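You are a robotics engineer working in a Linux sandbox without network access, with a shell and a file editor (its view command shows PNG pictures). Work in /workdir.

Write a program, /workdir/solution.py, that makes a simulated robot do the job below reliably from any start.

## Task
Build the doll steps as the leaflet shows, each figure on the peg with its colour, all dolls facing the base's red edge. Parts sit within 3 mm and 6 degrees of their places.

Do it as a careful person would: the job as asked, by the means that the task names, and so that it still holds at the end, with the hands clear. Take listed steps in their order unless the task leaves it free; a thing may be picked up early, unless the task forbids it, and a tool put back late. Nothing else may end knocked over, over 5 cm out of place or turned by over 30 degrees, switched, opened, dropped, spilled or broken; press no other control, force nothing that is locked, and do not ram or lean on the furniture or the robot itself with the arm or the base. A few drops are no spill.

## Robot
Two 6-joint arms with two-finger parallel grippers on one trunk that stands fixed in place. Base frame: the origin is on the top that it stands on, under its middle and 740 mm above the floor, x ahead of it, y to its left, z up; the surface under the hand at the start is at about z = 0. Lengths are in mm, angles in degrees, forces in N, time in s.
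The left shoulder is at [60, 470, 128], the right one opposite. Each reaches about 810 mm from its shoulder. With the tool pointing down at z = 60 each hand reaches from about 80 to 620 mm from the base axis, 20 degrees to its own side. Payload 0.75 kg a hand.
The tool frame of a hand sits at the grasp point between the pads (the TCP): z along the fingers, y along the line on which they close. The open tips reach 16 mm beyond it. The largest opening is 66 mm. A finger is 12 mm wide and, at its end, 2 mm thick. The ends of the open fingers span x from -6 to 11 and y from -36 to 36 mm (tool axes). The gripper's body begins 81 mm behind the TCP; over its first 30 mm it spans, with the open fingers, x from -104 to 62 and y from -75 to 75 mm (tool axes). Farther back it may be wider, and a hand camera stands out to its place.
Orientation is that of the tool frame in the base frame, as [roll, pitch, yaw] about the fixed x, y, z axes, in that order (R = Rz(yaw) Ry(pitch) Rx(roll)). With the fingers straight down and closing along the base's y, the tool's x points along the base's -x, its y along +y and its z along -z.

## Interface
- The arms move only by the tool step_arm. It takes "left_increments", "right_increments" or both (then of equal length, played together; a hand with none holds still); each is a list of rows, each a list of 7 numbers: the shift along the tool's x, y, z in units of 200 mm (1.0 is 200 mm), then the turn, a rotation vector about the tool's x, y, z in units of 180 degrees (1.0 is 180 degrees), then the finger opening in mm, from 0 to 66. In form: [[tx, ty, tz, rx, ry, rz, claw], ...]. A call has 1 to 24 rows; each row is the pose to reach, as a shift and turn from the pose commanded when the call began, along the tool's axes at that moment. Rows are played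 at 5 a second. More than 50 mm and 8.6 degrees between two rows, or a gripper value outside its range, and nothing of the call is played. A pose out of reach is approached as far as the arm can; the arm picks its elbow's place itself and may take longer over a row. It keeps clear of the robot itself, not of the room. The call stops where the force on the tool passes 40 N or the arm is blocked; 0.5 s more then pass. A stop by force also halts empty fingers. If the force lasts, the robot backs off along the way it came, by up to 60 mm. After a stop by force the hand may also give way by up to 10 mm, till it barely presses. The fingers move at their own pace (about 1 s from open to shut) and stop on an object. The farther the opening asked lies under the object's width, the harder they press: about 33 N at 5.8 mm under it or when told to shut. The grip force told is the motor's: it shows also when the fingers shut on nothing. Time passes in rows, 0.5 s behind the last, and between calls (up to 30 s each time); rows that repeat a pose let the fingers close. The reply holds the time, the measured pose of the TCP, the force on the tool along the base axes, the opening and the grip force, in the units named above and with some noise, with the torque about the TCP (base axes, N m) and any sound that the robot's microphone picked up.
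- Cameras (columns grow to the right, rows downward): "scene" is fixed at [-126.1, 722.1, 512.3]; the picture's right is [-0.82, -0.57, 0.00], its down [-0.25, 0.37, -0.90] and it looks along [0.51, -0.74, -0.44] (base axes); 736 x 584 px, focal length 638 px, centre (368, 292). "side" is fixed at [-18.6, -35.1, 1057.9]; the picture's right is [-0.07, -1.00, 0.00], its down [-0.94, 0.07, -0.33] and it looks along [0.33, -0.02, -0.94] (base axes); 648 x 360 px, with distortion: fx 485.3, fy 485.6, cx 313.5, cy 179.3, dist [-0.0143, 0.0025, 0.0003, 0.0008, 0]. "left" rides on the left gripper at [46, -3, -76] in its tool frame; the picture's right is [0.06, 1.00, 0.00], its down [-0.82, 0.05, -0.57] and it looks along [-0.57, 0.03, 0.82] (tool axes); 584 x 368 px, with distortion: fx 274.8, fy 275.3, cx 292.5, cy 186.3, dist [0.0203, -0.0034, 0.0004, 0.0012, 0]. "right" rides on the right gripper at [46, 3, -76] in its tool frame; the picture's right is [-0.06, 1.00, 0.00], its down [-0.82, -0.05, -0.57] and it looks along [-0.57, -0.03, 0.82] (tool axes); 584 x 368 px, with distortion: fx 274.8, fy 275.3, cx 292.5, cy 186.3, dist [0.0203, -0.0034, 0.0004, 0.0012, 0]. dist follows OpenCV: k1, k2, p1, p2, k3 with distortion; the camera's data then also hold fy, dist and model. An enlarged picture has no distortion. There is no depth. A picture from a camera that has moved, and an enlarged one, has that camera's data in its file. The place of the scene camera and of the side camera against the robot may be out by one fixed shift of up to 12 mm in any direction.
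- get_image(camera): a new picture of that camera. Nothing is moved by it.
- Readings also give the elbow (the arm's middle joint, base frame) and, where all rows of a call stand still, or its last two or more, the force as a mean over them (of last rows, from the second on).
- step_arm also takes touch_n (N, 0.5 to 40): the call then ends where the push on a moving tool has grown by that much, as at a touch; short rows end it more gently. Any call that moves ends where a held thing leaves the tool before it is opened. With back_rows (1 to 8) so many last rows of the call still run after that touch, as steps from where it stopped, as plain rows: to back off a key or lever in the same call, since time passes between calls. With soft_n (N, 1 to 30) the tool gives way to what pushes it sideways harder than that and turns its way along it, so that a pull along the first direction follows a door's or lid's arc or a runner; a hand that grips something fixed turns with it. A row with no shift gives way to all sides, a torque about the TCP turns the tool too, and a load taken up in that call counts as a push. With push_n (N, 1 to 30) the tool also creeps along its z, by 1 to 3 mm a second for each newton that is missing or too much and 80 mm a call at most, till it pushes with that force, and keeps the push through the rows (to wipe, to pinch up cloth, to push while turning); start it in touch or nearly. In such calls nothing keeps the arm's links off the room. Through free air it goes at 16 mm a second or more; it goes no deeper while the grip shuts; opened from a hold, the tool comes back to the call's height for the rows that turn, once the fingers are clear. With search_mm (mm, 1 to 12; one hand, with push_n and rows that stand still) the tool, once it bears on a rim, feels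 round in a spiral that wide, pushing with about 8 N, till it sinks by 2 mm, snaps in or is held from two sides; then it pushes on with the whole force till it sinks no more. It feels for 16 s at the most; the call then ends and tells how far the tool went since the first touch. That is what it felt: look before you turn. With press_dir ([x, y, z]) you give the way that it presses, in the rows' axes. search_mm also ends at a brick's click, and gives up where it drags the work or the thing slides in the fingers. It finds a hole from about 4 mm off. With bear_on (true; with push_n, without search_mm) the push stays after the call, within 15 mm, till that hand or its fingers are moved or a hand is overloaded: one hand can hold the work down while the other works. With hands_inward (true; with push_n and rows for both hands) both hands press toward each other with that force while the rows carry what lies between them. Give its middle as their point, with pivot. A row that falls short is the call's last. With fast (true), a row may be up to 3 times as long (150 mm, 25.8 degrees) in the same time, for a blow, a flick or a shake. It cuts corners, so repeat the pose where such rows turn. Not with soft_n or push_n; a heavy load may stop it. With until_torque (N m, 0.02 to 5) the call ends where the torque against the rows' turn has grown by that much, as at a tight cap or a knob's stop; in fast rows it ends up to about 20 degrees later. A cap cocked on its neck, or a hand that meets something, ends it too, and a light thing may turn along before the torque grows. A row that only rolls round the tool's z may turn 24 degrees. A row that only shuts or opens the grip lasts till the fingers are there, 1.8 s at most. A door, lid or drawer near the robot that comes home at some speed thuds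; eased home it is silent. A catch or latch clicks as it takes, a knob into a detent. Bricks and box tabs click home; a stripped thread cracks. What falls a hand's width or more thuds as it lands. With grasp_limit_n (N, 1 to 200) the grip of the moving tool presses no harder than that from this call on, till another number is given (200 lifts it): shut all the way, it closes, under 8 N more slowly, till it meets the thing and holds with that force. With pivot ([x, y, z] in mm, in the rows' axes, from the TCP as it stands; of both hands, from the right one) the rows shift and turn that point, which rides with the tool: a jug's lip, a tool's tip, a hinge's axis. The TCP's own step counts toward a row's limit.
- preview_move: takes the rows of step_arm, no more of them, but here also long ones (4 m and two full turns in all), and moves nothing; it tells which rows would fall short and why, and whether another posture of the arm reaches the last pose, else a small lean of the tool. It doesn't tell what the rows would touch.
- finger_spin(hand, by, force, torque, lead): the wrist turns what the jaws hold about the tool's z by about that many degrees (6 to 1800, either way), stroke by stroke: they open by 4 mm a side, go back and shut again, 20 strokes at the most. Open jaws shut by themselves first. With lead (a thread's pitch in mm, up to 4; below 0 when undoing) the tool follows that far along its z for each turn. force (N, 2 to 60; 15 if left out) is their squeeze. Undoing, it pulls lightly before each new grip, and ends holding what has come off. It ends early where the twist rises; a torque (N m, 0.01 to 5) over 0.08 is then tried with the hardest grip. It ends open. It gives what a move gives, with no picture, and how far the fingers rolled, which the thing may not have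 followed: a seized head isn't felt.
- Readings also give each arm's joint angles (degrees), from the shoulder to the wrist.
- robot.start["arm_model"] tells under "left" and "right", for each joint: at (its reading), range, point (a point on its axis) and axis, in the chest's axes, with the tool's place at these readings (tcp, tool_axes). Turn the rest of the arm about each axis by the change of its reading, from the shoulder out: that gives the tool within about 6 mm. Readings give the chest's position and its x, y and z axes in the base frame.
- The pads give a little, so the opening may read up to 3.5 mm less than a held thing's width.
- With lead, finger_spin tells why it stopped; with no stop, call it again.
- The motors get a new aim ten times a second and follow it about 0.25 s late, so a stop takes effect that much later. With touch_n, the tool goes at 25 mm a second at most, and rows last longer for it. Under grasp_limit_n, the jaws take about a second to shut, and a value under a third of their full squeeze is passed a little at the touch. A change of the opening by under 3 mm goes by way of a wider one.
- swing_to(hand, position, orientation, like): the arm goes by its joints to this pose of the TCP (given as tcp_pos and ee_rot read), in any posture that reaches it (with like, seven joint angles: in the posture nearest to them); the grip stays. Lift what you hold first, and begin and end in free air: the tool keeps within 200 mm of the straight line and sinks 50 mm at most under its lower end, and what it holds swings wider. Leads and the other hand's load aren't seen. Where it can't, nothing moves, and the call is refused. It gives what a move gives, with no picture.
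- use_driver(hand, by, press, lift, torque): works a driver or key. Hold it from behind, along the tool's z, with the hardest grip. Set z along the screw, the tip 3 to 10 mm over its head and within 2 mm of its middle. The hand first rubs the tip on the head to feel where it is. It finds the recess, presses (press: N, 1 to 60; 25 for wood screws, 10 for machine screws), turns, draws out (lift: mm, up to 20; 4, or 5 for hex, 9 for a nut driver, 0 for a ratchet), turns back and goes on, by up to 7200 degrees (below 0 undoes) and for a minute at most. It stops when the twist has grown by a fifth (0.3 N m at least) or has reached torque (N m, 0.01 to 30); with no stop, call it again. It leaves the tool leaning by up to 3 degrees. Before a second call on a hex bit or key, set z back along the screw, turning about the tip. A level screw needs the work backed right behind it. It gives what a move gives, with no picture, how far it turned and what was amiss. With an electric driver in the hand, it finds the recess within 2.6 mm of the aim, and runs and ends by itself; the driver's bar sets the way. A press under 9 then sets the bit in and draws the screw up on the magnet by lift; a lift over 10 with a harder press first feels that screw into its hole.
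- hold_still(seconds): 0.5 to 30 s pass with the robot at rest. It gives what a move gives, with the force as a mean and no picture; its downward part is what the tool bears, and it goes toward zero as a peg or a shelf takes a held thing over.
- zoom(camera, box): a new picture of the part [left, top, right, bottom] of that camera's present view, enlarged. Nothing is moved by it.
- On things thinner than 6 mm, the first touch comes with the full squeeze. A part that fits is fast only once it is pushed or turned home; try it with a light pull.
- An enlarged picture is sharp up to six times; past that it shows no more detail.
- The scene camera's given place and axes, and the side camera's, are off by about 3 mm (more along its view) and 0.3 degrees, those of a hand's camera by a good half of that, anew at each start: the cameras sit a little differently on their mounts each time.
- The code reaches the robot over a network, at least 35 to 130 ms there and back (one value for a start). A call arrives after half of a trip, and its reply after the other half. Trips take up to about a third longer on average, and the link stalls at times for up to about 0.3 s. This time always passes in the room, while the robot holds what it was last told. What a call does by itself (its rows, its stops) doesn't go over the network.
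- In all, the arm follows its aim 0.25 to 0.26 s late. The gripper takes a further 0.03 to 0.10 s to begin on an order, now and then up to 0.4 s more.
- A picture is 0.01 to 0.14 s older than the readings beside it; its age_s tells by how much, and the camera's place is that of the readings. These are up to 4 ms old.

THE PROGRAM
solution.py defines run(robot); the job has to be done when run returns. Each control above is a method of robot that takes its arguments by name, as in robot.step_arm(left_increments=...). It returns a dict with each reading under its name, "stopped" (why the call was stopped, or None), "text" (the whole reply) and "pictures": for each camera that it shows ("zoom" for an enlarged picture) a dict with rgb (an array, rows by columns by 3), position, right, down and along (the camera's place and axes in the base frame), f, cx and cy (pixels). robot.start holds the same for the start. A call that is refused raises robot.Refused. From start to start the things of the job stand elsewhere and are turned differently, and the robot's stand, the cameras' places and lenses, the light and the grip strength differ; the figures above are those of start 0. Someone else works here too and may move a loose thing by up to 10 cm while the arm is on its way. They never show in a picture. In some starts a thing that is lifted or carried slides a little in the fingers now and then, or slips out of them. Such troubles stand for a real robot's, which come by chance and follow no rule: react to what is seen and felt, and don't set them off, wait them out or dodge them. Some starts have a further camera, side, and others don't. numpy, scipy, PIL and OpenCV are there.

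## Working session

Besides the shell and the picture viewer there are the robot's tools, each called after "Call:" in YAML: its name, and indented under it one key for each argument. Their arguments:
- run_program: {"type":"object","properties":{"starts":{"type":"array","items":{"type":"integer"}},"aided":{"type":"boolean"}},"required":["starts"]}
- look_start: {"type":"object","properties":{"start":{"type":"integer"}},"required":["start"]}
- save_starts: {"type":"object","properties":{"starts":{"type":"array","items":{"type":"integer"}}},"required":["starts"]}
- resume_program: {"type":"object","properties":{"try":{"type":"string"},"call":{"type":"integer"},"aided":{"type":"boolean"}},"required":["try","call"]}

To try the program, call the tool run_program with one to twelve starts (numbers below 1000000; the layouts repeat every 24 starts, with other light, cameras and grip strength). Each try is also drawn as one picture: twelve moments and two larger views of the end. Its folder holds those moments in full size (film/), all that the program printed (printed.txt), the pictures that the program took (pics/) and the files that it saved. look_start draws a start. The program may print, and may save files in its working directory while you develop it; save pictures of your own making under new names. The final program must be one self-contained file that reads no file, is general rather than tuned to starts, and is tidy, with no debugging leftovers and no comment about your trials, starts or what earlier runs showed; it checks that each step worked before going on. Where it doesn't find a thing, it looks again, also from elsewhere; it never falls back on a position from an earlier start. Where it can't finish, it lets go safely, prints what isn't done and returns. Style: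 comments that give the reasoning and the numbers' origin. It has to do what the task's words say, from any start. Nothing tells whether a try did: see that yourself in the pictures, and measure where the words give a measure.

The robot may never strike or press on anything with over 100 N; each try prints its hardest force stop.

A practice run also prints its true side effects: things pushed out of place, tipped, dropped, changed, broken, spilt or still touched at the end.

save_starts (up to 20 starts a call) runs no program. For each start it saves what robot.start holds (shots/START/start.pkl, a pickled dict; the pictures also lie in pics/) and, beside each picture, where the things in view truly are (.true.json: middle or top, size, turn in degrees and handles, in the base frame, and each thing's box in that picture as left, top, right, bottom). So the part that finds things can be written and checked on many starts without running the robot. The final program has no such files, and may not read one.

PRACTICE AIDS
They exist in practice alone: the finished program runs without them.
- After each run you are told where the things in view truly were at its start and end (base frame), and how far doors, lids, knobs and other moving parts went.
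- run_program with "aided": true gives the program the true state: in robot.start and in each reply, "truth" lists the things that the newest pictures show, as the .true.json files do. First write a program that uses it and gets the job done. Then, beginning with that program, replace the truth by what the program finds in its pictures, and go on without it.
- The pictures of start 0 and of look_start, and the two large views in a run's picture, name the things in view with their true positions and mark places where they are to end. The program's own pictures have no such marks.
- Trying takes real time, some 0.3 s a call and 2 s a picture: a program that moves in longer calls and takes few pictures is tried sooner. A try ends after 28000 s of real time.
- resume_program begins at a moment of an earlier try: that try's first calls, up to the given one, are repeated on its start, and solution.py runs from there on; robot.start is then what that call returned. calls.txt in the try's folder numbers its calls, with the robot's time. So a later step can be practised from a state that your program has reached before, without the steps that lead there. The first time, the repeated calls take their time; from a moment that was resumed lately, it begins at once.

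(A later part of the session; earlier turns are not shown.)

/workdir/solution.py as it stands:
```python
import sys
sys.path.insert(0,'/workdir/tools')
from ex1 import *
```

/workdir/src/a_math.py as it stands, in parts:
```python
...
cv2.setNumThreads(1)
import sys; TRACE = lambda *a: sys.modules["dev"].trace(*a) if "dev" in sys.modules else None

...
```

```bash
cd /workdir; cat src/j_search.py src/k_plan.py
```

```text
from i_hands import *

# Hand poses (x, y, z, heading, tilt) whose pictures together show the table as far as the arms reach.
OVERVIEW = {"left": [(250, 310, 300, 15, -15), (370, 130, 270, -45, 0), (260, 50, 300, 30, -15),
                     (310, 460, 300, -120, -15), (290, 520, 300, -105, -15)],
            "right": [(310, -120, 270, 60, 0), (170, -190, 270, 0, -15), (230, -270, 300, 0, -15),
                      (400, -420, 300, 60, -15), (360, -460, 300, 105, -15), (350, -540, 300, 120, -15),
                      (320, -540, 270, 15, -15)]}
# The ways a part can lie: turns about its x and y, and how far each may vary (degrees).
RESTS = {"base": [(0, 0, 0, 0)], "tread": [(0, 0, 0, 0), (0, 0, 6, 4), (180, 0, 6, 4)],
         "side": [(0, 0, 0, 0), (0, 90, 0, 6), (0, -90, 0, 6)], "arch": [(0, 0, 0, 0), (90, 0, 8, 0)],
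         "doll": [(0, 0, 0, 0), (98, 0, 0, 0), (80, 0, 12, 0)], "pot": [(0, 0, 0, 0), (104, 0, 0, 0), (80, 0, 12, 0)]}


class Search(Hands):
    """Finding the tray and the parts, at the start and whenever one has gone astray."""

    def __init__(self, robot):
        super().__init__(robot)
        self.base = Part("base", "base", base_shape())
        self.sides = [Part(name, "side", side_shape()) for name in ("first side", "second side")]
        self.treads = [Part(name, "tread", tread_shape(*colours)) for name, colours in TREADS.items()]
        self.arch = Part("arch", "arch", arch_shape())
        # In the order of searching: the colours that nothing else has come first.
        self.figures = {paint: Part("pot", "pot", pot_shape()) if paint == GREY else
                        Part(name + " doll", "doll", doll_shape(paint)) for name, paint in FIGURES.items()}
        self.racked = [*self.sides, *self.treads, self.arch]

    def still(self, view):
        """Frees a view from its hand, so that it stays true when the arm moves on."""
        view.hand = Body("past hand", None, view.hand.T)
        return view

    def overview(self, calibrated=True):
        views = []
        for arm in self.arms:
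            self.park(self.other(arm))
            for x, y, z, heading, tilt in OVERVIEW[arm.name]:
                for higher in (0, 50):
                    try:
                        self.travel(arm, down((x, y, z + higher), heading, tilt), OPEN)
                    except NoWay:
                        continue
                    view = self.eyes.snap(arm)
                    if calibrated:
                        self.measure([view])
                    views.append(self.still(view))
                    break
        return views

    def balance(self, arm, views):
        """Sets a camera's colours by the grey felt: the commonest tint near neutral."""
        rgb = np.vstack([cv2.blur(v.rgb, (5, 5))[::3, ::3][v.free[::3, ::3]] for v in views])
        rgb = rgb[np.all((rgb > 25) & (rgb < 235), 1)]
        tint, mode = np.log(rgb[:, ::2] / rgb[:, 1:2]), np.zeros(2)
        for radius in (0.3, 0.2, 0.15, 0.1, 0.1):
            near = np.linalg.norm(tint - mode, axis=1) < radius
            mode = np.median(tint[near], 0)
        # The pale wall and the leaflet share that tint; the felt is the darker third.
        gain = (110 / np.percentile(rgb[near, 1], 33) / np.exp([mode[0], 0, mode[1]])).astype(np.float32)
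        self.eyes.gain[arm] *= gain
        for view in views:
            view.rgb *= gain
            view.gain = view.gain * gain; TRACE

    def find_tray(self, views):
        """The three coloured treads in their rack give the tray away; its edges then fix the arms."""
        treads = Shape()
        for name, (paint, _) in TREADS.items():
            treads.box(paint, (-124, 124), (-26, 26), (0, TREAD_TOP), shift(*RACKS[name]))
        treads.done()
        ground = Ground([Body("rack", slab_shape((0, 800), (-700, 700), treads.lo[2]), np.eye(4))])
        guesses = [best_pose(treads, RESTS["base"], [Evidence(v, [self.room], True)], ground) for v in views]
        order = np.argsort([-score for _, score, _ in guesses])
        self.tray.local = guesses[order[0]][0]
        self.things = [self.tray, *self.racked]
        for part in self.racked:
            part.local, part.parent = shift(*RACKS[part.name]), self.tray
        # The first round teaches the filter; the others place each view with all that it has learnt.
        left = [views[k] for k in order]
        for last in (False, False, True):
            for view in views if last else list(left):
                view.hand.local = self.eyes.predict(view, self.eyes.state)
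                result = self.eyes.locate([view], {}, self.things, self.things, learn=not last)
                TRACE("fit", [view], result)
                if not last and result.found > 0.5:
                    left.remove(view)
        if len(left) > len(views) / 2:
            raise Trouble("the tray was not found")

    def find_leaflet(self, views):
        """The leaflet leans somewhere along the tray's back edge, where it is in the hands' way."""
        leaflet, tries = Body("leaflet", leaflet_shape(), np.eye(4), self.tray), []
        for x in range(-300, 301, 40):
            leaflet.local = shift(x, 212, 0) @ pose(rot_x(-35 * DEG))
            doubt = leaflet.doubt(self.tray.T @ shift(x, 212, 0), (20, 6, 0), (5, 0, 3))
            tries.append((fit(views, {leaflet: doubt}, [leaflet], [leaflet, *self.things]).score, leaflet.local))
        TRACE("leaflet", np.array([t[0] for t in tries]).round())
        leaflet.local = max(tries, key=lambda t: t[0])[1]
        self.things.append(leaflet)

    def ground(self):
        """What a part can rest on; nothing stays on top of the arch or of a figure."""
        return Ground([self.room] + [b for b in self.things
                                     if not (isinstance(b, Part) and (b.figure or b is self.arch))])

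    def find(self, parts, views, near=None):
        """Searches the views for parts whose places are unknown, and adds those found to the things."""
        ground = self.ground()
        evidence = [Evidence(v, [self.room, *self.things], not parts[0].figure) for v in views]
        for part in parts:
            T, score, shown = best_pose(part.shape, RESTS[part.kind], evidence, ground, near)
            TRACE("found", part.name, apply(T, part.shape.centre), np.arccos(T[2, 2].clip(-1, 1)) / DEG, score, shown)
            if score > 0.2 and score > 0.3 * shown:
                part.put(T, self.tray)
                part.seated, part.yaw_doubt = False, np.pi * (part.kind == "doll")
                self.things.append(part)
                for e in evidence:
                    e.explain(part)
                if not part.figure:
                    lean = 3.0 * (part.kind != "base")
                    for mm in (10, 3):
                        result = fit(views, {part: part.level_doubt(mm, 3, 2 * lean, lean)}, [part], self.things)
                    TRACE("fit", views[:3], result)

    def take_stock(self):
        """Finds everything. Till then, the hands keep above 150 mm, the height of the racked parts."""
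        self.fog = [Body("fog", slab_shape((150, 700), (-660, 660), 150), np.eye(4))]
        views = self.overview(calibrated=False)
        self.fog = []
        for arm in self.arms:
            self.balance(arm, [v for v in views if v.arm is arm])
        self.find_tray(views)
        self.find_leaflet(views)
        result = fit(views, {p: p.level_doubt(1.5, 0.7) for p in self.racked}, self.racked, self.things)
        TRACE("fit", views[:1], result)
        astray = [p for p in self.racked if not result.shows(p, 0.45)]
        self.things = [b for b in self.things if b not in astray]
        for part in [self.base, *astray]:
            self.find([part], views)
        self.find(list(self.figures.values()), views)

    def look(self, points, distances, prefer=None, ignore=()):
        """Brings a camera to bear on the points: the right one, unless they lie far to the left."""
        for arm in self.arms if points[:, 1].mean() > 130 else self.arms[::-1]:
            for _ in range(2):
                try:
                    return arm, self.face(arm, points, distances, (0, 15, 30, 45), prefer, ignore)
                except NoWay:
                    self.park(self.other(arm))
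        raise NoWay("no place to look from")

    def seek(self, part):
        """Finds a part anew: round its last place, from two sides, and failing that everywhere."""
        views, headings = [], []
        if part in self.things:
            riders = [b for b in self.things if b.rides_on(part)]
            self.things = [b for b in self.things if b not in riders]
            # A part is moved by 100 mm at the most; one that falls may roll about as far.
            place = np.r_[part.middle[:2], self.ground().under(part.middle[:2]) + 20]
            top = place[2] + part.shape.hi[2]
            self.fog = [Body("fog", Shape().disc(WOOD, *place[:2], 0, top, 100 + part.shape.radius).done(), np.eye(4))]
            ring = place + [(r * np.cos(a), r * np.sin(a), 0) for r in (20, 80) for a in np.arange(6) * 60 * DEG]
            try:
                for _ in range(2):
                    arm, heading = self.look(ring, (230, 290, 350), lambda h: sum(1.5 * np.cos(h - k) for k in headings))
                    headings.append(heading)
                    views.append(self.eyes.snap(arm))
                    self.measure(views[-1:])
                    self.still(views[-1])
            except NoWay:
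                print(f"There are few places from which to look for the {part.name}.")
            finally:
                self.fog = []
            if views:
                self.find([part], views, (place, 140))
            self.things += [b for b in riders if b is not part]
        if part not in self.things:
            self.find([part], views + self.overview())
        if part not in self.things:
            raise Trouble(f"the {part.name} is not to be seen")

    def inspect(self, part):
        """A close look at a part, from the front if it is a doll whose heading is known."""
        front = yaw_of(part.T) + np.pi / 2
        known = part.kind == "doll" and part.upright and part.yaw_doubt < 45 * DEG
        arm, _ = self.look(part.corners(-3), (140, 180, 230) if part.figure else (260, 320),
                           (lambda h: abs(wrap(h - front))) if known else None, [part])
        self.confirm([self.eyes.snap(arm)], part)
        if part.figure:
            self.read_face(arm, part)
from j_search import *


def grasps(part):
    """The ways to hold a part as it now lies. Widths are those that the shut fingers read."""
    if part.figure and part.upright:
        # A doll is taken by its head, the pot by its belly; at 25 degrees the camera sees the face.
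        for turn, tilt in product(range(-180, 180, 15), (25, 33, 17, 42, 8)):
            if part.kind == "doll":
                yield Grasp(abs(turn) / 60 + abs(tilt - 25) / 10, down((0, 0, HEAD_Z), 90 + turn, tilt), 19, 37)
            else:
                yield Grasp(abs(tilt - 25) / 10, down((0, 0, 23), 90, tilt), 32, 48, turn * DEG)
    elif part.figure:
        # From above, with the fingertips. Fingers that point to its foot can stand it up.
        height, width = (31, 21) if part.kind == "doll" else (19, 32)
        spin = np.arctan2(-part.T[2, 0], part.T[2, 1]) + np.pi
        for aside, tilt, roll, short, extra in product(
                (0, -15, 15), (52, 44, 62, 90, 115, 130), (0, np.pi), (6, 9, 12), (18, 11)):
            T = down((0, 0, height), 90, tilt) @ flat(0, 0, -short, roll)
            yield Grasp(abs(aside) / 10 + abs(tilt - 52) / 20 + roll / 3 + short / 6 - extra / 10, T, width,
                        width + extra + 2, spin + aside * DEG)
    elif part.kind == "tread":
        # Across its middle. Rolled a little, the palm keeps off the arch in the next rack.
        for x, heading, tilt, roll in product((0, -25, 25), (0, 180), (20, 28, 12, 38), (0, -5, 5, -7, 7)):
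            T = down((x, 0, 11 + 0.4 * abs(roll)), heading, tilt) @ pose(rot_x(roll * DEG))
            yield Grasp(abs(x) / 25 + heading / 180 + abs(tilt - 20) / 10 + abs(roll) / 10, T, 51, OPEN)
    elif part.upright:
        # Flat between the pads, over the centre of mass.
        (y, z), across, width = ((15, 55), 90, 8) if part.kind == "side" else ((0, 94), 0, 7)
        for along, flip, tilt in product((0, 15), (0, 180), (22, 30, 12, 40)):
            T = down((0, y + along, z + 2 * along * (part.kind == "side")), across + flip, tilt)
            if part.kind == "side" or not along:
                yield Grasp(along / 15 + flip / 180 + abs(tilt - 22) / 10, T, width, width + 17)
    else:
        # A fallen side is taken across its highest step, and the fallen arch across a leg.
        side = part.kind == "side"
        heading = np.arctan2(-part.T[2, 1], -part.T[2, 0]) / DEG
        for point, tilt, roll, short in product([(0, 54, 92)] if side else [(-110, 0, 34), (110, 0, 34)],
                                                (55, 45, 65), (0, np.pi), (10, 12, 14)):
            T = down(point, 90 * round(heading / 90), tilt) @ flat(0, 0, -short, roll)
            yield Grasp(abs(tilt - 55) / 20 + roll / 3 + short / 6, T, *((53, OPEN) if side else (17, 36)))


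class Planner(Search):
    """Choosing a grasp and the place to go with it."""

    # Half the base's diagonal, 158 mm, fits between the racks only round this point of the tray.
    HUB = shift(0, -15, TRAY_TOP)

    def site(self):
        """Where the steps are built. Turned by 30 degrees, their front looks at the right shoulder, and
        the left arm lays the treads along their length. Both arms reach best on the robot's middle line."""
        x, y, z = (self.tray.T @ self.HUB)[:3, 3]
        return self.base.T if self.base.seated else flat(x, y - np.clip(y, -12, 12), z, -30 * DEG)

    def base_path(self):
        """The base's way to its site in steps of 12 mm or 5 degrees: to the hub, round, and on."""
        hub, site = (self.tray.T @ self.HUB)[:3, 3], self.site()
        yaw = yaw_of(self.base.T)
        turn = wrap(yaw_of(site) - yaw)
        stops = [np.r_[self.base.T[:2, 3], hub[2], yaw], np.r_[site[:3, 3], yaw + turn]]
        if abs(turn) > 12 * DEG:
            stops[1:1] = [np.r_[hub, yaw], np.r_[hub, yaw + turn]]
        path = stops[:1]
        for a, b in zip(stops, stops[1:]):
            path += list(np.linspace(a, b, int(np.linalg.norm((b - a) / [12, 12, 12, 5 * DEG]) + 1.8))[1:])
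        return [flat(*p) for p in path]

    def in_the_way(self, points, spare=0):
        """Whether figures at these points would be swept by the base, or not stand in front of the steps."""
        points = np.c_[points[:, :2], np.full(len(points), TRAY_TOP + 10)]
        swept = np.min([self.base.shape.distance(apply(inv(T), points)) for T in self.base_path()], 0)
        return (swept < 45 + spare) | (apply(inv(self.site()), points)[:, 1] > -135 - spare)

    def spots(self, figure):
        """Up to twelve free and level places for a figure, the best first, each with its cost."""
        xy = np.array(list(product(range(130, 541, 15), range(-520, 0, 15))), float)
        ring = 22 * np.array([(np.cos(a), np.sin(a)) for a in np.arange(16) * np.pi / 8])
        heights = Ground([self.room, self.tray]).under(xy[:, None] + np.vstack([ring, ring / 2, [0, 0]]))
        z = np.where(heights[:, 0] > TRAY_TOP / 2, TRAY_TOP, 0)
        column = np.stack([np.c_[xy, z + height, np.full(len(z), 30)] for height in (15, 50)], 1)
        free = self.room_for(column, (self.room, self.tray, figure)).min(1) + 30
        # At 330 mm from its shoulder, the right hand can come from nearly all sides.
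        cost = abs(np.linalg.norm(xy - self.right.shoulder[:2], axis=1) - 330) / 70 + (70 - free) / 12
        good = (abs(heights - z[:, None]).max(1) < 1.5) & (free > 34) & ~self.in_the_way(xy, 15)
        chosen = []
        for i in np.flatnonzero(good)[np.argsort(cost[good])]:
            if len(chosen) < 12 and all(np.linalg.norm(xy[i] - p[:2]) > 50 for _, p in chosen):
                chosen.append((cost[i], np.r_[xy[i], z[i]]))
        return chosen

    def fits(self, arm, part, T, width, ignore=()):
        """The hand's clearance when it brings the part to, or takes it from, the tool pose T."""
        return self.reach(arm, [T, T @ BACK, shift(0, 0, 38) @ T], width, [part, *ignore])

    def stopovers(self, part):
        """Where a part can be put down on the way to its joint, as groups of poses, the best first."""
        if not part.figure:
            rack = self.tray.T @ shift(*RACKS[part.name])
            return [[rack]] if part.parent is not self.tray or gap(rack, part.T)[0] > 10 else []
        handy, upright, lying = [], [], []
        for cost, p in self.spots(part):
            away = np.arctan2(*(p - self.right.shoulder)[1::-1])
            for turn in range(-180, 180, 30):
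                T = flat(*p, away + (turn - 90) * DEG)
                # Handy: the right hand can take it from the front, as it has to for the peg.
                front = down((0, 0, HEAD_Z if part.kind == "doll" else 23), 90, 25)
                ready = self.fits(self.right, part, T @ front, 50) > (8 if part.kind == "doll" else 2)
                (handy if ready else upright).append((cost + abs(turn) / 90, T))
                # One that cannot be stood up from here is laid with its head toward the right arm.
                if not part.upright and abs(turn) <= 60:
                    R = rot_z(away + np.pi + turn * DEG - np.arctan2(part.T[1, 2], part.T[0, 2])) @ part.T[:3, :3]
                    lowest = np.min((part.shape.points - part.shape.centre) @ R[2])
                    lying.append((cost + abs(turn) / 90, pose(R, p - [0, 0, lowest] - R @ part.shape.centre)))
        return [[T for _, T in sorted(group, key=lambda c: c[0])] for group in (handy, upright, lying)]

    def can_seat(self, arm, part, hold, width, seat):
        """A doll has to show its face to the camera, and a figure is held near the upright."""
        if part.figure and (arm is not self.right or hold[2, 2] > -np.cos(44 * DEG) or hold[1, 1] > np.sin(50 * DEG)
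                            or hold[1, 1] < -np.sin(50 * DEG) or hold[0, 1] > 0):
            return False
        return self.fits(arm, part, seat @ hold, width + 12) > 0.5

    def options(self, part, ignore=()):
        """The grasps that an arm can reach now, the best first."""
        found = []
        for grasp, arm in product(grasps(part), self.arms):
            room = self.fits(arm, part, part.T @ flat(0, 0, 0, grasp.spin) @ grasp.T, grasp.opening, ignore)
            if room > 0.3:
                usual = self.left if part.kind in ("tread", "arch") else self.right
                found.append((grasp.cost + max(6 - room, 0) / 3 + 2 * (arm is not usual), arm, grasp))
        return [(arm, grasp) for _, arm, grasp in sorted(found, key=lambda o: o[0])]

    def plans(self, part, seat, ignore=()):
        """Each arm and grasp with which the part can go on: straight to the seat, else to a stopover."""
        options = self.options(part, ignore)
        if seat is not None:
            yield from (o for o in options if self.can_seat(o[0], part, o[1].T, o[1].width, seat))
        for group in self.stopovers(part) if options else ():
            for arm, grasp in options[:60]:
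                spin = flat(0, 0, 0, grasp.spin)
                if any(self.fits(arm, part, (T if T[2, 2] > 0.99 else T @ spin) @ grasp.T, grasp.width + 12) > 1.5
                       for T in group):
                    yield arm, grasp

    def base_stroke(self):
        """The arm, the grasp on a groove's outer wall, and the poses of the longest drag along the path."""
        path, best = self.base_path(), (1, None)
        for arm, x, y, heading, tilt in product(self.arms[::-1], (-122.5, 122.5), (0, -30, 30, -60, 60), (-90, 90), (25, 10)):
            T, steps = down((x, y, BASE_TOP + 9), heading, tilt), 0
            while steps < len(path) and self.reach(
                    arm, [path[max(steps - 1, 0)] @ T, path[steps] @ T, path[steps] @ T @ BACK], 15, [self.base]) > 2:
                steps += 1
            if steps > best[0]:
                best = (steps, (arm, Grasp(0, T, 11, 15), path[:steps]))
            if steps == len(path):
                break
        if best[1] is None:
            raise NoWay("no hand reaches the base")
        return best[1]
```

```bash
cd /workdir; cat src/l_job.py; cat tools/dev.py; cat tools/sub.py tools/show.py
```

```text
from k_plan import *


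class Job(Planner):
    """The leaflet's steps, each checked, and what to do when one fails."""

    def __init__(self, robot):
        super().__init__(robot)
        self.robot, self.pending = robot, set()
        # For each part in the leaflet's order: what carries it, and its place on that.
        self.places = {side: (self.base, shift(x, 0, GROOVE_FLOOR)) for side, x in zip(self.sides, (-SIDE_X, SIDE_X))}
        for tread, y, top in zip(self.treads, STEP_YS, STEP_TOPS):
            self.places[tread] = (self.base, shift(0, y, top))
        self.places[self.arch] = (self.treads[-1], shift(0, ARCH_Y, TREAD_TOP))
        for tread in self.treads[::-1]:
            for paint, x in reversed(TREADS[tread.name][1].items()):
                self.places[self.figures[paint]] = (tread, shift(x, PEG_Y, TREAD_TOP))

    def seat(self, part):
        carrier, place = self.places[part]
        # A tread goes by the pegs of the two sides, which have some play in their grooves.
        return (between(*(s.T for s in self.sides), 0.5) if part.kind == "tread" else carrier.T) @ place

    def check(self, part):
        """Notes and tells whether the part, as last measured, is home: to 2 mm and 3.5 degrees."""
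        off = inv(self.seat(part)) @ part.T
        marks = JOINTS[part.kind].marks
        turned = part.kind != "pot" and abs(yaw_of(off)) + max(part.yaw_doubt - 2 * DEG, 0) > 3.5 * DEG
        TRACE("check", part.name, six(off) / spread(1, 1), part.yaw_doubt / DEG)
        part.seated = np.linalg.norm(apply(off, marks) - marks, axis=1).max() < 2 and off[2, 2] > 0.997 and not turned
        if part.seated:
            part.put(part.T, self.places[part][0])
        return part.seated

    def mount(self, arm, seat, carrier):
        """Puts the held part into a joint, lets go, and measures where it has come to rest."""
        part = arm.held
        self.insert(arm, seat)
        self.release(arm, carrier)
        part.put(seat() @ flat(0, 0, 0, yaw_of(inv(seat()) @ part.T) * part.figure), carrier)
        self.confirm([self.eyes.snap(a) for a in self.arms], part, part.doubt(part.T, 2, 0 if part.figure else 2))
        if part.kind == "doll":
            part.yaw_doubt += 2 * DEG
            self.read_face(arm, part)

    def put_aside(self, arm):
        """Takes the held part to the best stopover that the hand can serve as it really holds it."""
        part = arm.held
        hold = inv(part.local)
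        groups = self.stopovers(part)
        if part.figure:
            groups.append([part.taken_from])
        for T in (T for group in groups for T in group):
            if self.fits(arm, part, T @ hold, arm.held_width + 12) > 0.3 or T is part.taken_from:
                try:
                    TRACE("aside", part.name, T[:3, 3], yaw_of(T) / DEG, T[2, 2])
                    if part.figure:
                        return self.set_down(arm, T)
                    return self.mount(arm, lambda: self.tray.T @ shift(*RACKS[part.name]), self.tray)
                except NoWay:
                    if arm.held is None:
                        raise
        raise NoWay(f"no place to put the {part.name} down")

    def take(self, part, seat):
        """Picks the part up by the best plan that the arm can travel to; tells which arm has it."""
        near = [f for f in self.figures.values() if f is not part and f in self.things and not f.seated
                and part.shape.distance(apply(inv(part.T), [f.middle]))[0] < 85]
        # If figures hem the part in, they are moved first; if they are stuck too, they may be brushed.
        for ignore in ((), near):
            for tries, (arm, grasp) in zip(range(4), self.plans(part, seat, ignore)):
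                part.spin(grasp.spin)
                TRACE("take", part.name, arm.name, six(grasp.T) / spread(1, 1), grasp.cost)
                try:
                    part.taken_from = part.T
                    self.pick(arm, part, grasp)
                    self.lift(arm)
                    return arm
                except NoWay as why:
                    TRACE("noway", why)
                    if arm.held:
                        return arm
                    part.spin(-grasp.spin)
            for figure in sorted(near, key=lambda f: np.linalg.norm(f.middle - part.middle)):
                if not ignore and figure not in self.pending and self.options(part, [figure]):
                    self.persist(figure, self.move_aside)
                    return None
        raise NoWay(f"no hand reaches the {part.name}")

    def examine(self, part):
        """Before a figure is taken, its pose has to be known well enough to choose the grasp."""
        if part.figure and not part.upright:
            self.seek(part)
        if part.figure and (part.yaw_doubt > 12 * DEG or not part.upright):
            self.inspect(part)

    def move_aside(self, figure):
        self.examine(figure)
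        arm = self.take(figure, None)
        if arm:
            self.put_aside(arm)
        return arm is not None

    def clear(self, figure):
        """Tells whether the figure is out of the way; if not, it is carried toward the right arm."""
        if not self.in_the_way(figure.middle[None])[0]:
            return True
        self.move_aside(figure)
        return False

    def clear_figures(self):
        """The nearest first, as they may bar the way to the others; then those that could not be had."""
        figures = sorted(self.figures.values(), key=lambda f: np.linalg.norm(f.middle - self.right.shoulder))
        for figure in [f for f in figures if not self.persist(f, self.clear)]:
            if figure in self.things and self.options(figure):
                self.persist(figure, self.clear)

    def set_base(self, base):
        """One stroke of sliding the base over the felt, if it is not at its site yet."""
        self.inspect(base)
        mm, degrees = gap(base.T, self.site())
        TRACE("base", base.T[:3, 3], yaw_of(base.T) / DEG)
        base.seated = mm < 8 and degrees < 4
        if base.seated:
            return True
        arm, grasp, path = self.base_stroke()
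        TRACE("stroke", arm.name, len(path), len(self.base_path()), six(grasp.T) / spread(1, 1))
        self.pick(arm, base, grasp)
        for k in range(1, len(path), 4):
            self.line(arm, *(T @ inv(base.local) for T in path[k:k + 4]), step=20)
            self.confirm([self.eyes.snap(arm)], base)
        self.release(arm, self.tray)
        base.put(flat(*base.T[:2, 3], TRAY_TOP, yaw_of(base.T)), self.tray)
        return False

    def assemble(self, part):
        """One carry of a part toward its place, if it is not there yet."""
        self.examine(part)
        if self.check(part):
            return True
        arm = self.take(part, self.seat(part))
        if arm is None:
            return False
        if part.kind == "pot":
            part.spin(np.arctan2(*-inv(part.local)[:2, 1][::-1]))
        if part.yaw_doubt < 4 * DEG and self.can_seat(arm, part, inv(part.local), arm.held_width, self.seat(part)):
            self.mount(arm, lambda: self.seat(part), self.places[part][0])
            return self.check(part)
        self.put_aside(arm)
        return False

    def let_go(self, arm):
        """Frees a hand after a mishap. What it still holds is put aside, or else lowered where it is."""
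        part = arm.held
        arm.take(self.robot.hold_still(seconds=1))
        if part and abs(arm.width - arm.held_width) < 5 and part is not self.base:
            try:
                self.line(arm, shift(0, 0, 20) @ arm.hand.T, step=6)
                return self.put_aside(arm)
            except Trouble as trouble:
                print(f"While putting it aside: {trouble}.")
        if arm.held:
            self.things.remove(part)
            rest = self.ground().rest(part.shape, part.T[None, :3, :3], part.middle[None, :2])[0]
            self.things.append(part)
            if abs(arm.width - arm.held_width) < 5:
                with suppress(Trouble):
                    self.line(arm, shift(0, 0, min(rest[2] - part.T[2, 3], 0)) @ arm.hand.T, step=5)
            part.put(part.T, self.tray)
            arm.held = None
        arm.play([arm.aim], max(arm.grip, arm.width + 12))
        if self.room_for(arm.balls(arm.q, arm.width)).min() < 25:
            with suppress(NoWay):
                self.line(arm, arm.hand.T @ shift(0, 0, -20), arm.hand.T @ BACK, step=10)

    def persist(self, part, step):
        """Repeats step(part) till it reports success. After a mishap the part is looked for anew."""
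        self.pending.add(part)
        astray, mishaps, blocked = part not in self.things, 0, 0
        for _ in range(12):
            try:
                if astray:
                    self.seek(part)
                    if part.kind != "doll":
                        self.inspect(part)
                    astray = False
                if step(part):
                    self.pending.remove(part)
                    return True
            except Trouble as trouble:
                print(f"Trying again, as {trouble}.")
                TRACE("TROUBLE", part.name, trouble)
                astray, mishaps = True, mishaps + 1
                for arm in self.arms:
                    with suppress(Trouble):
                        self.let_go(arm)
                # What was out of reach twice will be so a third time.
                blocked += isinstance(trouble, NoWay)
                if mishaps == 5 or blocked == 2:
                    break
        self.pending.remove(part)
        return False

    def review(self, part):
        self.inspect(part)
        return self.check(part) or self.assemble(part)

    def build(self):
        for arm in self.arms:
            arm.sync()
        self.take_stock()
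        self.clear_figures()
        if not self.persist(self.base, self.set_base):
            return
        for part in self.places:
            # With the sides out of their rack, the figures that stood behind them can be reached.
            if part is self.treads[0]:
                self.clear_figures()
            # Figures stand each for itself; all else carries what follows.
            if not self.persist(part, self.assemble) and part.kind in ("side", "tread"):
                return
        # A later move may have brushed a figure, so each is looked at once more.
        for figure in self.figures.values():
            self.persist(figure, self.review)


def run(robot):
    job = Job(robot)
    TRACE("job", job)
    try:
        job.build()
    except Trouble as trouble:
        print(f"Giving up, as {trouble}.")
    for arm in job.arms:
        with suppress(Trouble):
            if arm.held:
                job.let_go(arm)
            job.park(arm)
    missing = [part.name for part in job.places if not part.seated]
    print("Not in place: " + ", ".join(missing) + "." if missing else "The doll steps are built.")
"development hooks: trace log and annotated pictures"
from util import *
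import builtins
T0=time.time();N=[0];W=[None];KEEP=[]
def fmt(a):
    if isinstance(a,np.ndarray): return np.array2string(a,precision=2,suppress_small=True,max_line_width=200)
    if isinstance(a,float): return '%.2f'%a
    return str(a)
def trace(tag,*a):
    if tag=='job': W[0]=a[0];return
    if tag=='play':
        with open('plays.pkl','ab') as f: pickle.dump((a[0].name,np.array(a[1]),a[0].q,a[0].force,a[0].way,a[0].held is not None),f)
        return
    if tag=='fit':
        views,r=a;N[0]+=1;os.makedirs('fits',exist_ok=True)
        ims=[overlay(v,list(r.seen),1,3,[b for b in W[0].things if b not in r.seen]) for v in views]
        cv2.imwrite('fits/%04d.jpg'%N[0],np.vstack(ims),[1,90])
        with open('keep.pkl','ab') as f: pickle.dump((N[0],[(v.arm.name,cv2.imencode('.png',np.clip(v.rgb/v.gain,0,255).round().astype('uint8'))[1],v.gain,v.f,v.c,v.camera,cv2.imencode('.png',v.free.astype('uint8'))[1],v.hand.T,v.arm.width) for v in views],{b.name:b.T for b in W[0].things},[x.held.name for x in W[0].arms if x.held]),f)
        a=['#%d'%N[0],''.join(v.arm.name[0] for v in views),'%.2f'%r.found]+['%s:%d/%.2f'%(b.name.replace(' ','_'),r.seen[b],r.support[b]) for b in r.seen if r.seen[b]>5]
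    with open('trace.txt','a') as f: f.write('%4d %s %s\n'%(time.time()-T0,tag,' '.join(fmt(x) for x in a)))
def sub(p,a,b,n=1):
    p='/workdir/'+(p if '/' in p else 'src/'+p);s=open(p).read();assert a in s,(p,a);open(p,'w').write(s.replace(a,b,n))
def cut(p,a,b,new):
    "replace from the text a up to (not including) the text b"
    p='/workdir/'+(p if '/' in p else 'src/'+p);s=open(p).read();i=s.index(a);j=s.index(b,i) if b else len(s);open(p,'w').write(s[:i]+new+s[j:])
"show.py cols scale run:n,n,n ..."
import sys;sys.path.insert(0,'/workdir/tools')
from util import *
ims=[];lab=[];sc=float(sys.argv[2])
for a in sys.argv[3:]:
    r,ns=a.split(':');r=r.replace('_','_start') if 'start' not in r else r
    for n in ns.split(','):
        I=cv2.imread(f'/workdir/runs/{r}/fits/{int(n):04d}.jpg')
        for k in range(0,len(I),372): ims.append(cv2.resize(I[k:k+372],None,fx=sc,fy=sc,interpolation=cv2.INTER_AREA));lab.append(r.replace('start','')+' #'+n)
sheet(ims,int(sys.argv[1]),labels=lab)
```

```bash
cd /workdir; cat > tools/build.py <<'EOF'
"build.py [dev]: joins src/*.py into solution.py"
import sys,glob,re,ast
dev='dev' in sys.argv
DOC=open('/workdir/src/_doc.txt').read()
out=[]
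for f in sorted(glob.glob('/workdir/src/[a-z]_*.py')):
    s=open(f).read()
    s=re.sub(r'^from [a-z]_\w+ import \*\n','',s,flags=re.M)
    if not dev:
        drop=set()
        for n in ast.walk(ast.parse(s)):
            if isinstance(n,ast.Expr) and 'TRACE' in (getattr(n.value,'id',None),getattr(getattr(n.value,'func',None),'id',None)):
                drop|=set(range(n.lineno-1,n.end_lineno))
        s=''.join(l for i,l in enumerate(s.splitlines(True)) if i not in drop and not l.startswith('import sys; TRACE'))
    out.append(s.strip('\n')+'\n')
s='\n\n'.join(out)
if dev: s="import sys\nsys.path[:0]=['/workdir/tools','/workdir/src']\nimport dev\n"+s
else:
    s=DOC+s
    assert 'TRACE' not in s
compile(s,'solution.py','exec')
open('/workdir/solution.py','w').write(s)
print(len(s.splitlines()),'lines; long:',sum(len(l)>120 for l in s.splitlines()))
EOF
cat > src/_doc.txt <<'EOF'
"""Builds the doll steps with two arms and their hand cameras."""
EOF
cat tools/util.py; python3 tools/build.py; python3 tools/build.py dev; which pyflakes flake8 pylint; python3 -c "import pyflakes" 
```

```text
import sys,pickle,json,glob,time,os;sys.path[:0]=['/workdir/src','/workdir/tools']
from f_find import *
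np.set_printoptions(precision=2,suppress=True,linewidth=220)
def bgr(v): return np.ascontiguousarray(np.clip(v.rgb if hasattr(v,'rgb') else v,0,255).astype('uint8')[...,::-1])
def overlay(view,bodies,sc=2,spacing=3,others=(),mask=False):
    I=bgr(view)
    if mask: I[~view.free]=I[~view.free]//2+np.uint8([60,0,60])
    I=cv2.resize(I,None,fx=sc,fy=sc,interpolation=cv2.INTER_CUBIC)
    for b in bodies:
        if not in_sight(view,b): continue
        px=visible_edges(view,b,list(bodies)+list(others),spacing)[1]
        for u in px: cv2.circle(I,tuple(np.rint(((u+.5)*sc-.5)*4).astype(int)),int(1.5*sc),(255,255,0),-1,cv2.LINE_AA,2)
    return I
def sheet(ims,cols,out='/workdir/view/a.png',labels=None):
    h=max(i.shape[0] for i in ims);w=max(i.shape[1] for i in ims);M=np.zeros(((len(ims)+cols-1)//cols*h,cols*w,3),'uint8')
    for k,i in enumerate(ims):
        i=i.copy()
        if labels is not None: cv2.putText(i,str(labels[k]),(3,13),0,0.45,(0,255,255),1)
        M[k//cols*h:k//cols*h+i.shape[0],k%cols*w:k%cols*w+i.shape[1]]=i
    cv2.imwrite(out,M)
def truth_of(n):
    T={}
    for f in glob.glob(f'/workdir/shots/{n%24}/pics/*.true.json'):
        for t in json.load(open(f))['things']: T[t['name'],tuple(t['centre'])]=t
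    return list(T.values())
def startno(): return int(os.getcwd().split('start')[-1].split('_')[0])
PN=dict(red=RED,green=GREEN,yellow=YELLOW,orange=ORANGE,white=WHITE,pink=PINK,blue=BLUE,purple=PURPLE,black=BLACK)
def true_bodies(n):
    "tray and dict of bodies from the saved truth (development only)"
    B={};k=0
    for t in truth_of(n):
        x,y,z=t['centre'];T=flat(x,y,t['foot_top_z'][0],t['yaw']*DEG);nm=t['name']
        if nm=='grooved base': B['base']=Body('base',base_shape(),T)
        elif nm=='stepped side': k+=1;B['side%d'%k]=Body('side%d'%k,side_shape(),T)
        elif nm in TREADS: B[nm]=Body(nm,tread_shape(*TREADS[nm]),T)
        elif 'doll' in nm or 'pot' in nm:
            sh=pot_shape() if 'pot' in nm else doll_shape(PN[nm.split()[0]])
            B[nm]=Body(nm,sh,T);B[nm].truth=t
    a=B['green tread'].T[:2,3];b=(B['side1'].T[:2,3]+B['side2'].T[:2,3])/2
    yaw=np.arctan2(*(b-a)[::-1])-np.arctan2(92-66,212.5+295);K=flat(*a,0,yaw)@shift(295,-66,0)
    tray=Body('tray',tray_shape(),K)
    B['arch']=Body('arch',arch_shape(),K@shift(-295,145.3,29))
    for b in B.values(): b.put(b.T,tray)
    return tray,B
def records(f):
    with open(f,'rb') as h:
        while True:
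            try: yield pickle.load(h)
            except EOFError: return
def kept(run,want=None):
    "number, views, poses, held of each fit in a run"
    for n,vs,T,held in records(f'/workdir/runs/{run}/keep.pkl'):
        if want is not None and n not in want: continue
        V=[]
        for name,png,gain,f,c,cam,free,hand,width in vs:
            v=View(dict(rgb=cv2.imdecode(png,1)*gain,f=f,cx=c[0]+.5,cy=c[1]+.5),Body(name,None,hand),inv(hand)@cam);v.free=cv2.imdecode(free,0)>0;v.name=name;v.width=width;V.append(v)
        yield n,V,T,held
def shape_of(k):
    return (pot_shape() if 'pot' in k else doll_shape(PN[k.split()[0]]) if 'doll' in k else tread_shape(*TREADS[k]) if 'tread' in k else globals()[k.rstrip('12').split()[-1]+'_shape']())
2106 lines; long: 6
2136 lines; long: 6which: no pyflakes in (/usr/local/sbin:/usr/local/bin:/usr/sbin:/usr/bin:/sbin:/bin)
which: no flake8 in (/usr/local/sbin:/usr/local/bin:/usr/sbin:/usr/bin:/sbin:/bin)
which: no pylint in (/usr/local/sbin:/usr/local/bin:/usr/sbin:/usr/bin:/sbin:/bin)
Traceback (most recent call last):
  File "<string>", line 1, in <module>
    import pyflakes
ModuleNotFoundError: No module named 'pyflakes'
```

Call:
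run_program:
  starts: [0,5,14,18]

```text
start 0: the program ran to its end; ended at 314 s after 208 calls; force stops 0; side effects: none; picture: runs/015_start0/film.png
truly, at the start (base frame, mm): grooved base middle [342.0, 3.0, 28.0], turned -90.0 degrees; stepped side middle [433.0, -183.0, 78.0], turned -90.0 degrees; stepped side middle [432.0, -238.0, 78.0], turned -90.0 degrees; green tread middle [411.0, 298.0, 35.0], turned -90.0 degrees; yellow doll middle [185.0, 59.0, 30.0], turned 30.0 degrees; blue doll middle [248.0, -283.0, 48.0], turned -171.0 degrees; pink doll middle [465.0, -418.0, 48.0], turned -117.0 degrees; white doll middle [148.0, -77.0, 30.0], turned 142.0 degrees; yellow tread middle [243.0, 299.0, 35.0], turned -90.0 degrees; purple doll middle [319.0, -422.0, 48.0], turned -26.0 degrees; green doll middle [157.0, -197.0, 12.0], turned 64.0 degrees; orange doll middle [509.0, 26.0, 48.0], turned -141.0 degrees; red tread middle [327.0, 298.0, 35.0], turned -90.0 degrees; red doll middle [187.0, -462.0, 35.0], turned -176.0 degrees; toy water pot middle [124.0, -231.0, 13.0], turned -96.0 degrees; black doll middle [130.0, -149.0, 35.0], turned 120.0 degrees
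truly, at the end (base frame, mm): grooved base middle [331.0, -2.0, 28.0], turned -30.0 degrees; stepped side middle [344.0, -15.0, 43.0], turned 48.0 degrees; stepped side middle [432.0, -237.0, 78.0], turned -90.0 degrees; green tread middle [411.0, 298.0, 35.0], turned -90.0 degrees; yellow doll middle [381.0, -524.0, 30.0], turned -100.0 degrees; blue doll middle [248.0, -283.0, 48.0], turned -171.0 degrees; pink doll middle [465.0, -418.0, 48.0], turned -117.0 degrees; white doll middle [148.0, -77.0, 30.0], turned 142.0 degrees; yellow tread middle [243.0, 299.0, 35.0], turned -90.0 degrees; purple doll middle [319.0, -422.0, 48.0], turned -26.0 degrees; green doll middle [157.0, -197.0, 12.0], turned 64.0 degrees; orange doll middle [353.0, -329.0, 48.0], turned -67.0 degrees; red tread middle [327.0, 298.0, 35.0], turned -90.0 degrees; red doll middle [187.0, -462.0, 35.0], turned -176.0 degrees; toy water pot middle [124.0, -231.0, 13.0], turned -96.0 degrees; black doll middle [130.0, -149.0, 35.0], turned 120.0 degrees
Trying again, as the base is not where it was.
Trying again, as the right arm stopped: stopped in row 13 (right hand): the held thing left the tool; the commanded pose is now the measured one.
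Trying again, as the first side is not where it was.
Trying again, as the first side is not where it was.
Trying again, as no hand reaches the first side.
Trying again, as no hand reaches the first side.
Not in place: first side, second side, green tread, yellow tread, red tread, arch, black doll, pot, red doll, orange doll, green doll, purple doll, white doll, pink doll, blue doll, yellow doll.

start 5: the program ran to its end; ended at 2017 s after 1428 calls; force stops 0; side effects: none; picture: runs/015_start5/film.png
truly, at the start (base frame, mm): grooved base middle [205.0, -23.0, 28.0], turned 175.0 degrees; stepped side middle [421.0, -187.0, 78.0], turned -90.0 degrees; stepped side middle [421.0, -242.0, 78.0], turned -90.0 degrees; green tread middle [395.0, 293.0, 35.0], turned -90.0 degrees; yellow doll middle [139.0, -359.0, 30.0], turned 106.0 degrees; blue doll middle [227.0, -471.0, 30.0], turned -23.0 degrees; pink doll middle [324.0, -474.0, 30.0], turned 125.0 degrees; white doll middle [507.0, -292.0, 48.0], turned -63.0 degrees; yellow tread middle [227.0, 293.0, 35.0], turned -90.0 degrees; purple doll middle [538.0, -90.0, 30.0], turned 92.0 degrees; green doll middle [156.0, -178.0, 30.0], turned -171.0 degrees; orange doll middle [129.0, -291.0, 30.0], turned 96.0 degrees; red tread middle [311.0, 293.0, 35.0], turned -90.0 degrees; red doll middle [493.0, -346.0, 53.0], turned 126.0 degrees; toy water pot middle [423.0, -305.0, 48.0], turned -90.0 degrees; black doll middle [403.0, -417.0, 53.0], turned -83.0 degrees
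truly, at the end (base frame, mm): grooved base middle [313.0, 1.0, 28.0], turned -31.0 degrees; stepped side middle [218.0, 59.0, 89.0], turned -32.0 degrees; stepped side middle [409.0, -58.0, 89.0], turned -32.0 degrees; green tread middle [286.0, -45.0, 73.0], turned -32.0 degrees; yellow doll middle [212.0, -6.0, 103.0], turned -34.0 degrees; blue doll middle [259.0, -35.0, 103.0], turned -30.0 degrees; pink doll middle [307.0, -65.0, 103.0], turned -33.0 degrees; white doll middle [354.0, -95.0, 103.0], turned -33.0 degrees; yellow tread middle [313.0, 0.0, 109.0], turned -32.0 degrees; purple doll middle [254.0, 30.0, 139.0], turned -32.0 degrees; green doll middle [156.0, -178.0, 30.0], turned -171.0 degrees; orange doll middle [366.0, -39.0, 139.0], turned -31.0 degrees; red tread middle [342.0, 47.0, 145.0], turned -31.0 degrees; red doll middle [282.0, 76.0, 180.0], turned -32.0 degrees; toy water pot middle [339.0, 42.0, 175.0], turned -158.0 degrees; black doll middle [395.0, 7.0, 180.0], turned -32.0 degrees
Trying again, as the orange doll is not where it was.
Trying again, as the orange doll is not where it was.
Trying again, as the orange doll is not where it was.
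Trying again, as the orange doll is not where it was.
Trying again, as the orange doll is not where it was.
Trying again, as the green doll is not where it was.
Trying again, as the green doll is not where it was.
Trying again, as the green doll is not where it was.
Trying again, as the green doll is not where it was.
Trying again, as the green doll is not where it was.
Trying again, as the pink doll is not where it was.
Trying again, as the pink doll is not where it was.
Trying again, as the pink doll is not to be seen.
Trying again, as the pink doll is not to be seen.
Trying again, as the pink doll is not to be seen.
Trying again, as the right arm fell short of its goal.
Trying again, as the pink doll is not to be seen.
Trying again, as the pink doll is not to be seen.
Trying again, as the pink doll is not to be seen.
Trying again, as the pink doll is not to be seen.
Trying again, as the pink doll is not to be seen.
Trying again, as the orange doll is not where it was.
Trying again, as the green doll is not where it was.
Trying again, as the green doll is not where it was.
Trying again, as the green doll is not where it was.
Trying again, as the green doll is not where it was.
Trying again, as the green doll is not where it was.
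Not in place: green doll, pink doll.

start 14: the program ran to its end; ended at 3905 s after 3125 calls; force stops 0; side effects: none; picture: runs/015_start14/film.png
truly, at the start (base frame, mm): grooved base middle [329.0, -2.0, 28.0], turned -90.0 degrees; stepped side middle [421.0, -187.0, 78.0], turned -90.0 degrees; stepped side middle [421.0, -242.0, 78.0], turned -90.0 degrees; green tread middle [395.0, 293.0, 35.0], turned -90.0 degrees; yellow doll middle [233.0, -438.0, 25.0], turned -172.0 degrees; blue doll middle [330.0, -453.0, 30.0], turned -103.0 degrees; pink doll middle [530.0, -286.0, 30.0], turned 74.0 degrees; white doll middle [145.0, -142.0, 30.0], turned -10.0 degrees; yellow tread middle [227.0, 293.0, 35.0], turned -90.0 degrees; purple doll middle [153.0, -10.0, 30.0], turned -69.0 degrees; green doll middle [431.0, -418.0, 48.0], turned -86.0 degrees; orange doll middle [135.0, -317.0, 30.0], turned -146.0 degrees; red tread middle [311.0, 293.0, 35.0], turned -90.0 degrees; red doll middle [553.0, -68.0, 35.0], turned -140.0 degrees; toy water pot middle [164.0, -88.0, 30.0], turned 29.0 degrees; black doll middle [249.0, -269.0, 53.0], turned 125.0 degrees
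truly, at the end (base frame, mm): grooved base middle [320.0, 3.0, 28.0], turned -32.0 degrees; stepped side middle [230.0, 58.0, 89.0], turned -32.0 degrees; stepped side middle [420.0, -60.0, 89.0], turned -32.0 degrees; green tread middle [295.0, -46.0, 74.0], turned -32.0 degrees; yellow doll middle [220.0, -7.0, 103.0], turned -32.0 degrees; blue doll middle [268.0, -36.0, 103.0], turned -33.0 degrees; pink doll middle [349.0, -291.0, 48.0], turned -58.0 degrees; white doll middle [395.0, -396.0, 48.0], turned -78.0 degrees; yellow tread middle [326.0, -2.0, 109.0], turned -32.0 degrees; purple doll middle [266.0, 27.0, 139.0], turned -32.0 degrees; green doll middle [397.0, -517.0, 30.0], turned -98.0 degrees; orange doll middle [243.0, -189.0, 48.0], turned -31.0 degrees; red tread middle [358.0, 42.0, 145.0], turned -32.0 degrees; red doll middle [300.0, 72.0, 180.0], turned -32.0 degrees; toy water pot middle [164.0, -88.0, 30.0], turned 29.0 degrees; black doll middle [411.0, 2.0, 180.0], turned -31.0 degrees
was.
While putting it aside: no place to put the arch down.
Trying again, as the arch does not go in.
While putting it aside: no place to put the arch down.
Trying again, as the arch is not where it was.
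Trying again, as the pot is not where it was.
Trying again, as the pot is not where it was.
Trying again, as the pot is not where it was.
Trying again, as the pot is not where it was.
Trying again, as the pot is not where it was.
Trying again, as the place for the orange doll has changed.
Trying again, as the orange doll is not where it was.
Trying again, as the place for the orange doll has changed.
Trying again, as the orange doll is not where it was.
Trying again, as the orange doll is not where it was.
Trying again, as the green doll is not where it was.
Trying again, as the green doll is not where it was.
Trying again, as the green doll is not where it was.
Trying again, as the green doll is not where it was.
Trying again, as the green doll is not where it was.
Trying again, as the purple doll is not where it was.
Trying again, as the purple doll is not where it was.
Trying again, as the purple doll is not where it was.
Trying again, as the purple doll is not to be seen.
Trying again, as the purple doll is not to be seen.
Trying again, as the white doll is not where it was.
Trying again, as no room for the right arm.
Trying again, as no room for the right arm.
Trying again, as the purple doll is not to be seen.
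Trying again, as the purple doll is not to be seen.
Trying again, as the purple doll is not to be seen.
Trying again, as the purple doll is not to be seen.
Trying again, as the purple doll is not to be seen.
Trying again, as the orange doll is not where it was.
Trying again, as the orange doll is not where it was.
Trying again, as the orange doll is not where it was.
Trying again, as the orange doll is not where it was.
Trying again, as the orange doll is not where it was.
Trying again, as the pot is not where it was.
Trying again, as the pot is not where it was.
Trying again, as the pot is not where it was.
Trying again, as the pot is not where it was.
Trying again, as the pot is not where it was.
Trying again, as the green doll is not where it was.
Trying again, as the green doll is not where it was.
Trying again, as the green doll is not where it was.
Trying again, as the left arm fell short of its goal.
Trying again, as the green doll is not where it was.
Not in place: arch, pot, orange doll, green doll, purple doll, white doll, pink doll.

start 18: the program ran to its end; ended at 2438 s after 1747 calls; force stops 0; side effects: none; picture: runs/015_start18/film.png
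truly, at the start (base frame, mm): grooved base middle [320.0, -12.0, 28.0], turned 180.0 degrees; stepped side middle [438.0, -207.0, 78.0], turned -90.0 degrees; stepped side middle [438.0, -262.0, 78.0], turned -90.0 degrees; green tread middle [414.0, 273.0, 35.0], turned -90.0 degrees; yellow doll middle [216.0, -468.0, 12.0], turned -100.0 degrees; blue doll middle [298.0, -180.0, 48.0], turned 1.0 degrees; pink doll middle [230.0, -266.0, 48.0], turned 13.0 degrees; white doll middle [254.0, -326.0, 48.0], turned -125.0 degrees; yellow tread middle [246.0, 274.0, 35.0], turned -90.0 degrees; purple doll middle [249.0, -206.0, 48.0], turned 20.0 degrees; green doll middle [151.0, -167.0, 30.0], turned 165.0 degrees; orange doll middle [283.0, -520.0, 30.0], turned -130.0 degrees; red tread middle [330.0, 273.0, 35.0], turned -90.0 degrees; red doll middle [314.0, -255.0, 53.0], turned 140.0 degrees; toy water pot middle [363.0, -158.0, 48.0], turned 21.0 degrees; black doll middle [323.0, -312.0, 53.0], turned 4.0 degrees
truly, at the end (base frame, mm): grooved base middle [338.0, -17.0, 28.0], turned -30.0 degrees; stepped side middle [241.0, 39.0, 89.0], turned -30.0 degrees; stepped side middle [435.0, -73.0, 89.0], turned -30.0 degrees; green tread middle [311.0, -64.0, 73.0], turned -30.0 degrees; yellow doll middle [216.0, -468.0, 12.0], turned -100.0 degrees; blue doll middle [284.0, -56.0, 103.0], turned -31.0 degrees; pink doll middle [333.0, -83.0, 103.0], turned -30.0 degrees; white doll middle [382.0, -111.0, 103.0], turned -30.0 degrees; yellow tread middle [337.0, -17.0, 109.0], turned -30.0 degrees; purple doll middle [277.0, 10.0, 139.0], turned -31.0 degrees; green doll middle [334.0, -22.0, 139.0], turned -29.0 degrees; orange doll middle [391.0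, -55.0, 139.0], turned -33.0 degrees; red tread middle [365.0, 29.0, 145.0], turned -30.0 degrees; red doll middle [305.0, 57.0, 180.0], turned -30.0 degrees; toy water pot middle [362.0, 24.0, 175.0], turned 103.0 degrees; black doll middle [419.0, -9.0, 180.0], turned -30.0 degrees
Trying again, as the pot is not where it was.
Trying again, as out of the left arm's reach.
While putting it aside: out of the left arm's reach.
Trying again, as the orange doll is not where it was.
Trying again, as the green doll is not where it was.
Trying again, as the green doll is not where it was.
Trying again, as the green doll is not where it was.
Trying again, as the pink doll is not where it was.
Trying again, as the pink doll is not to be seen.
Trying again, as the pink doll is not to be seen.
Trying again, as the pink doll is not to be seen.
Trying again, as the pink doll is not to be seen.
Trying again, as no hand reaches the yellow doll.
Trying again, as no hand reaches the yellow doll.
Trying again, as the pink doll is not to be seen.
Trying again, as the pink doll is not to be seen.
Trying again, as the pink doll is not to be seen.
Trying again, as the pink doll is not to be seen.
Trying again, as the pink doll is not to be seen.
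Trying again, as the orange doll is not where it was.
Trying again, as the orange doll is not to be seen.
Trying again, as the orange doll is not to be seen.
Trying again, as the orange doll is not to be seen.
Trying again, as the orange doll is not to be seen.
Trying again, as no hand reaches the yellow doll.
Trying again, as no hand reaches the yellow doll.
Trying again, as the green doll is not where it was.
Trying again, as the green doll is not to be seen.
Trying again, as the green doll is not to be seen.
Trying again, as the green doll is not to be seen.
Trying again, as the green doll is not where it was.
Trying again, as the white doll is not where it was.
Not in place: green doll, pink doll, yellow doll.
```

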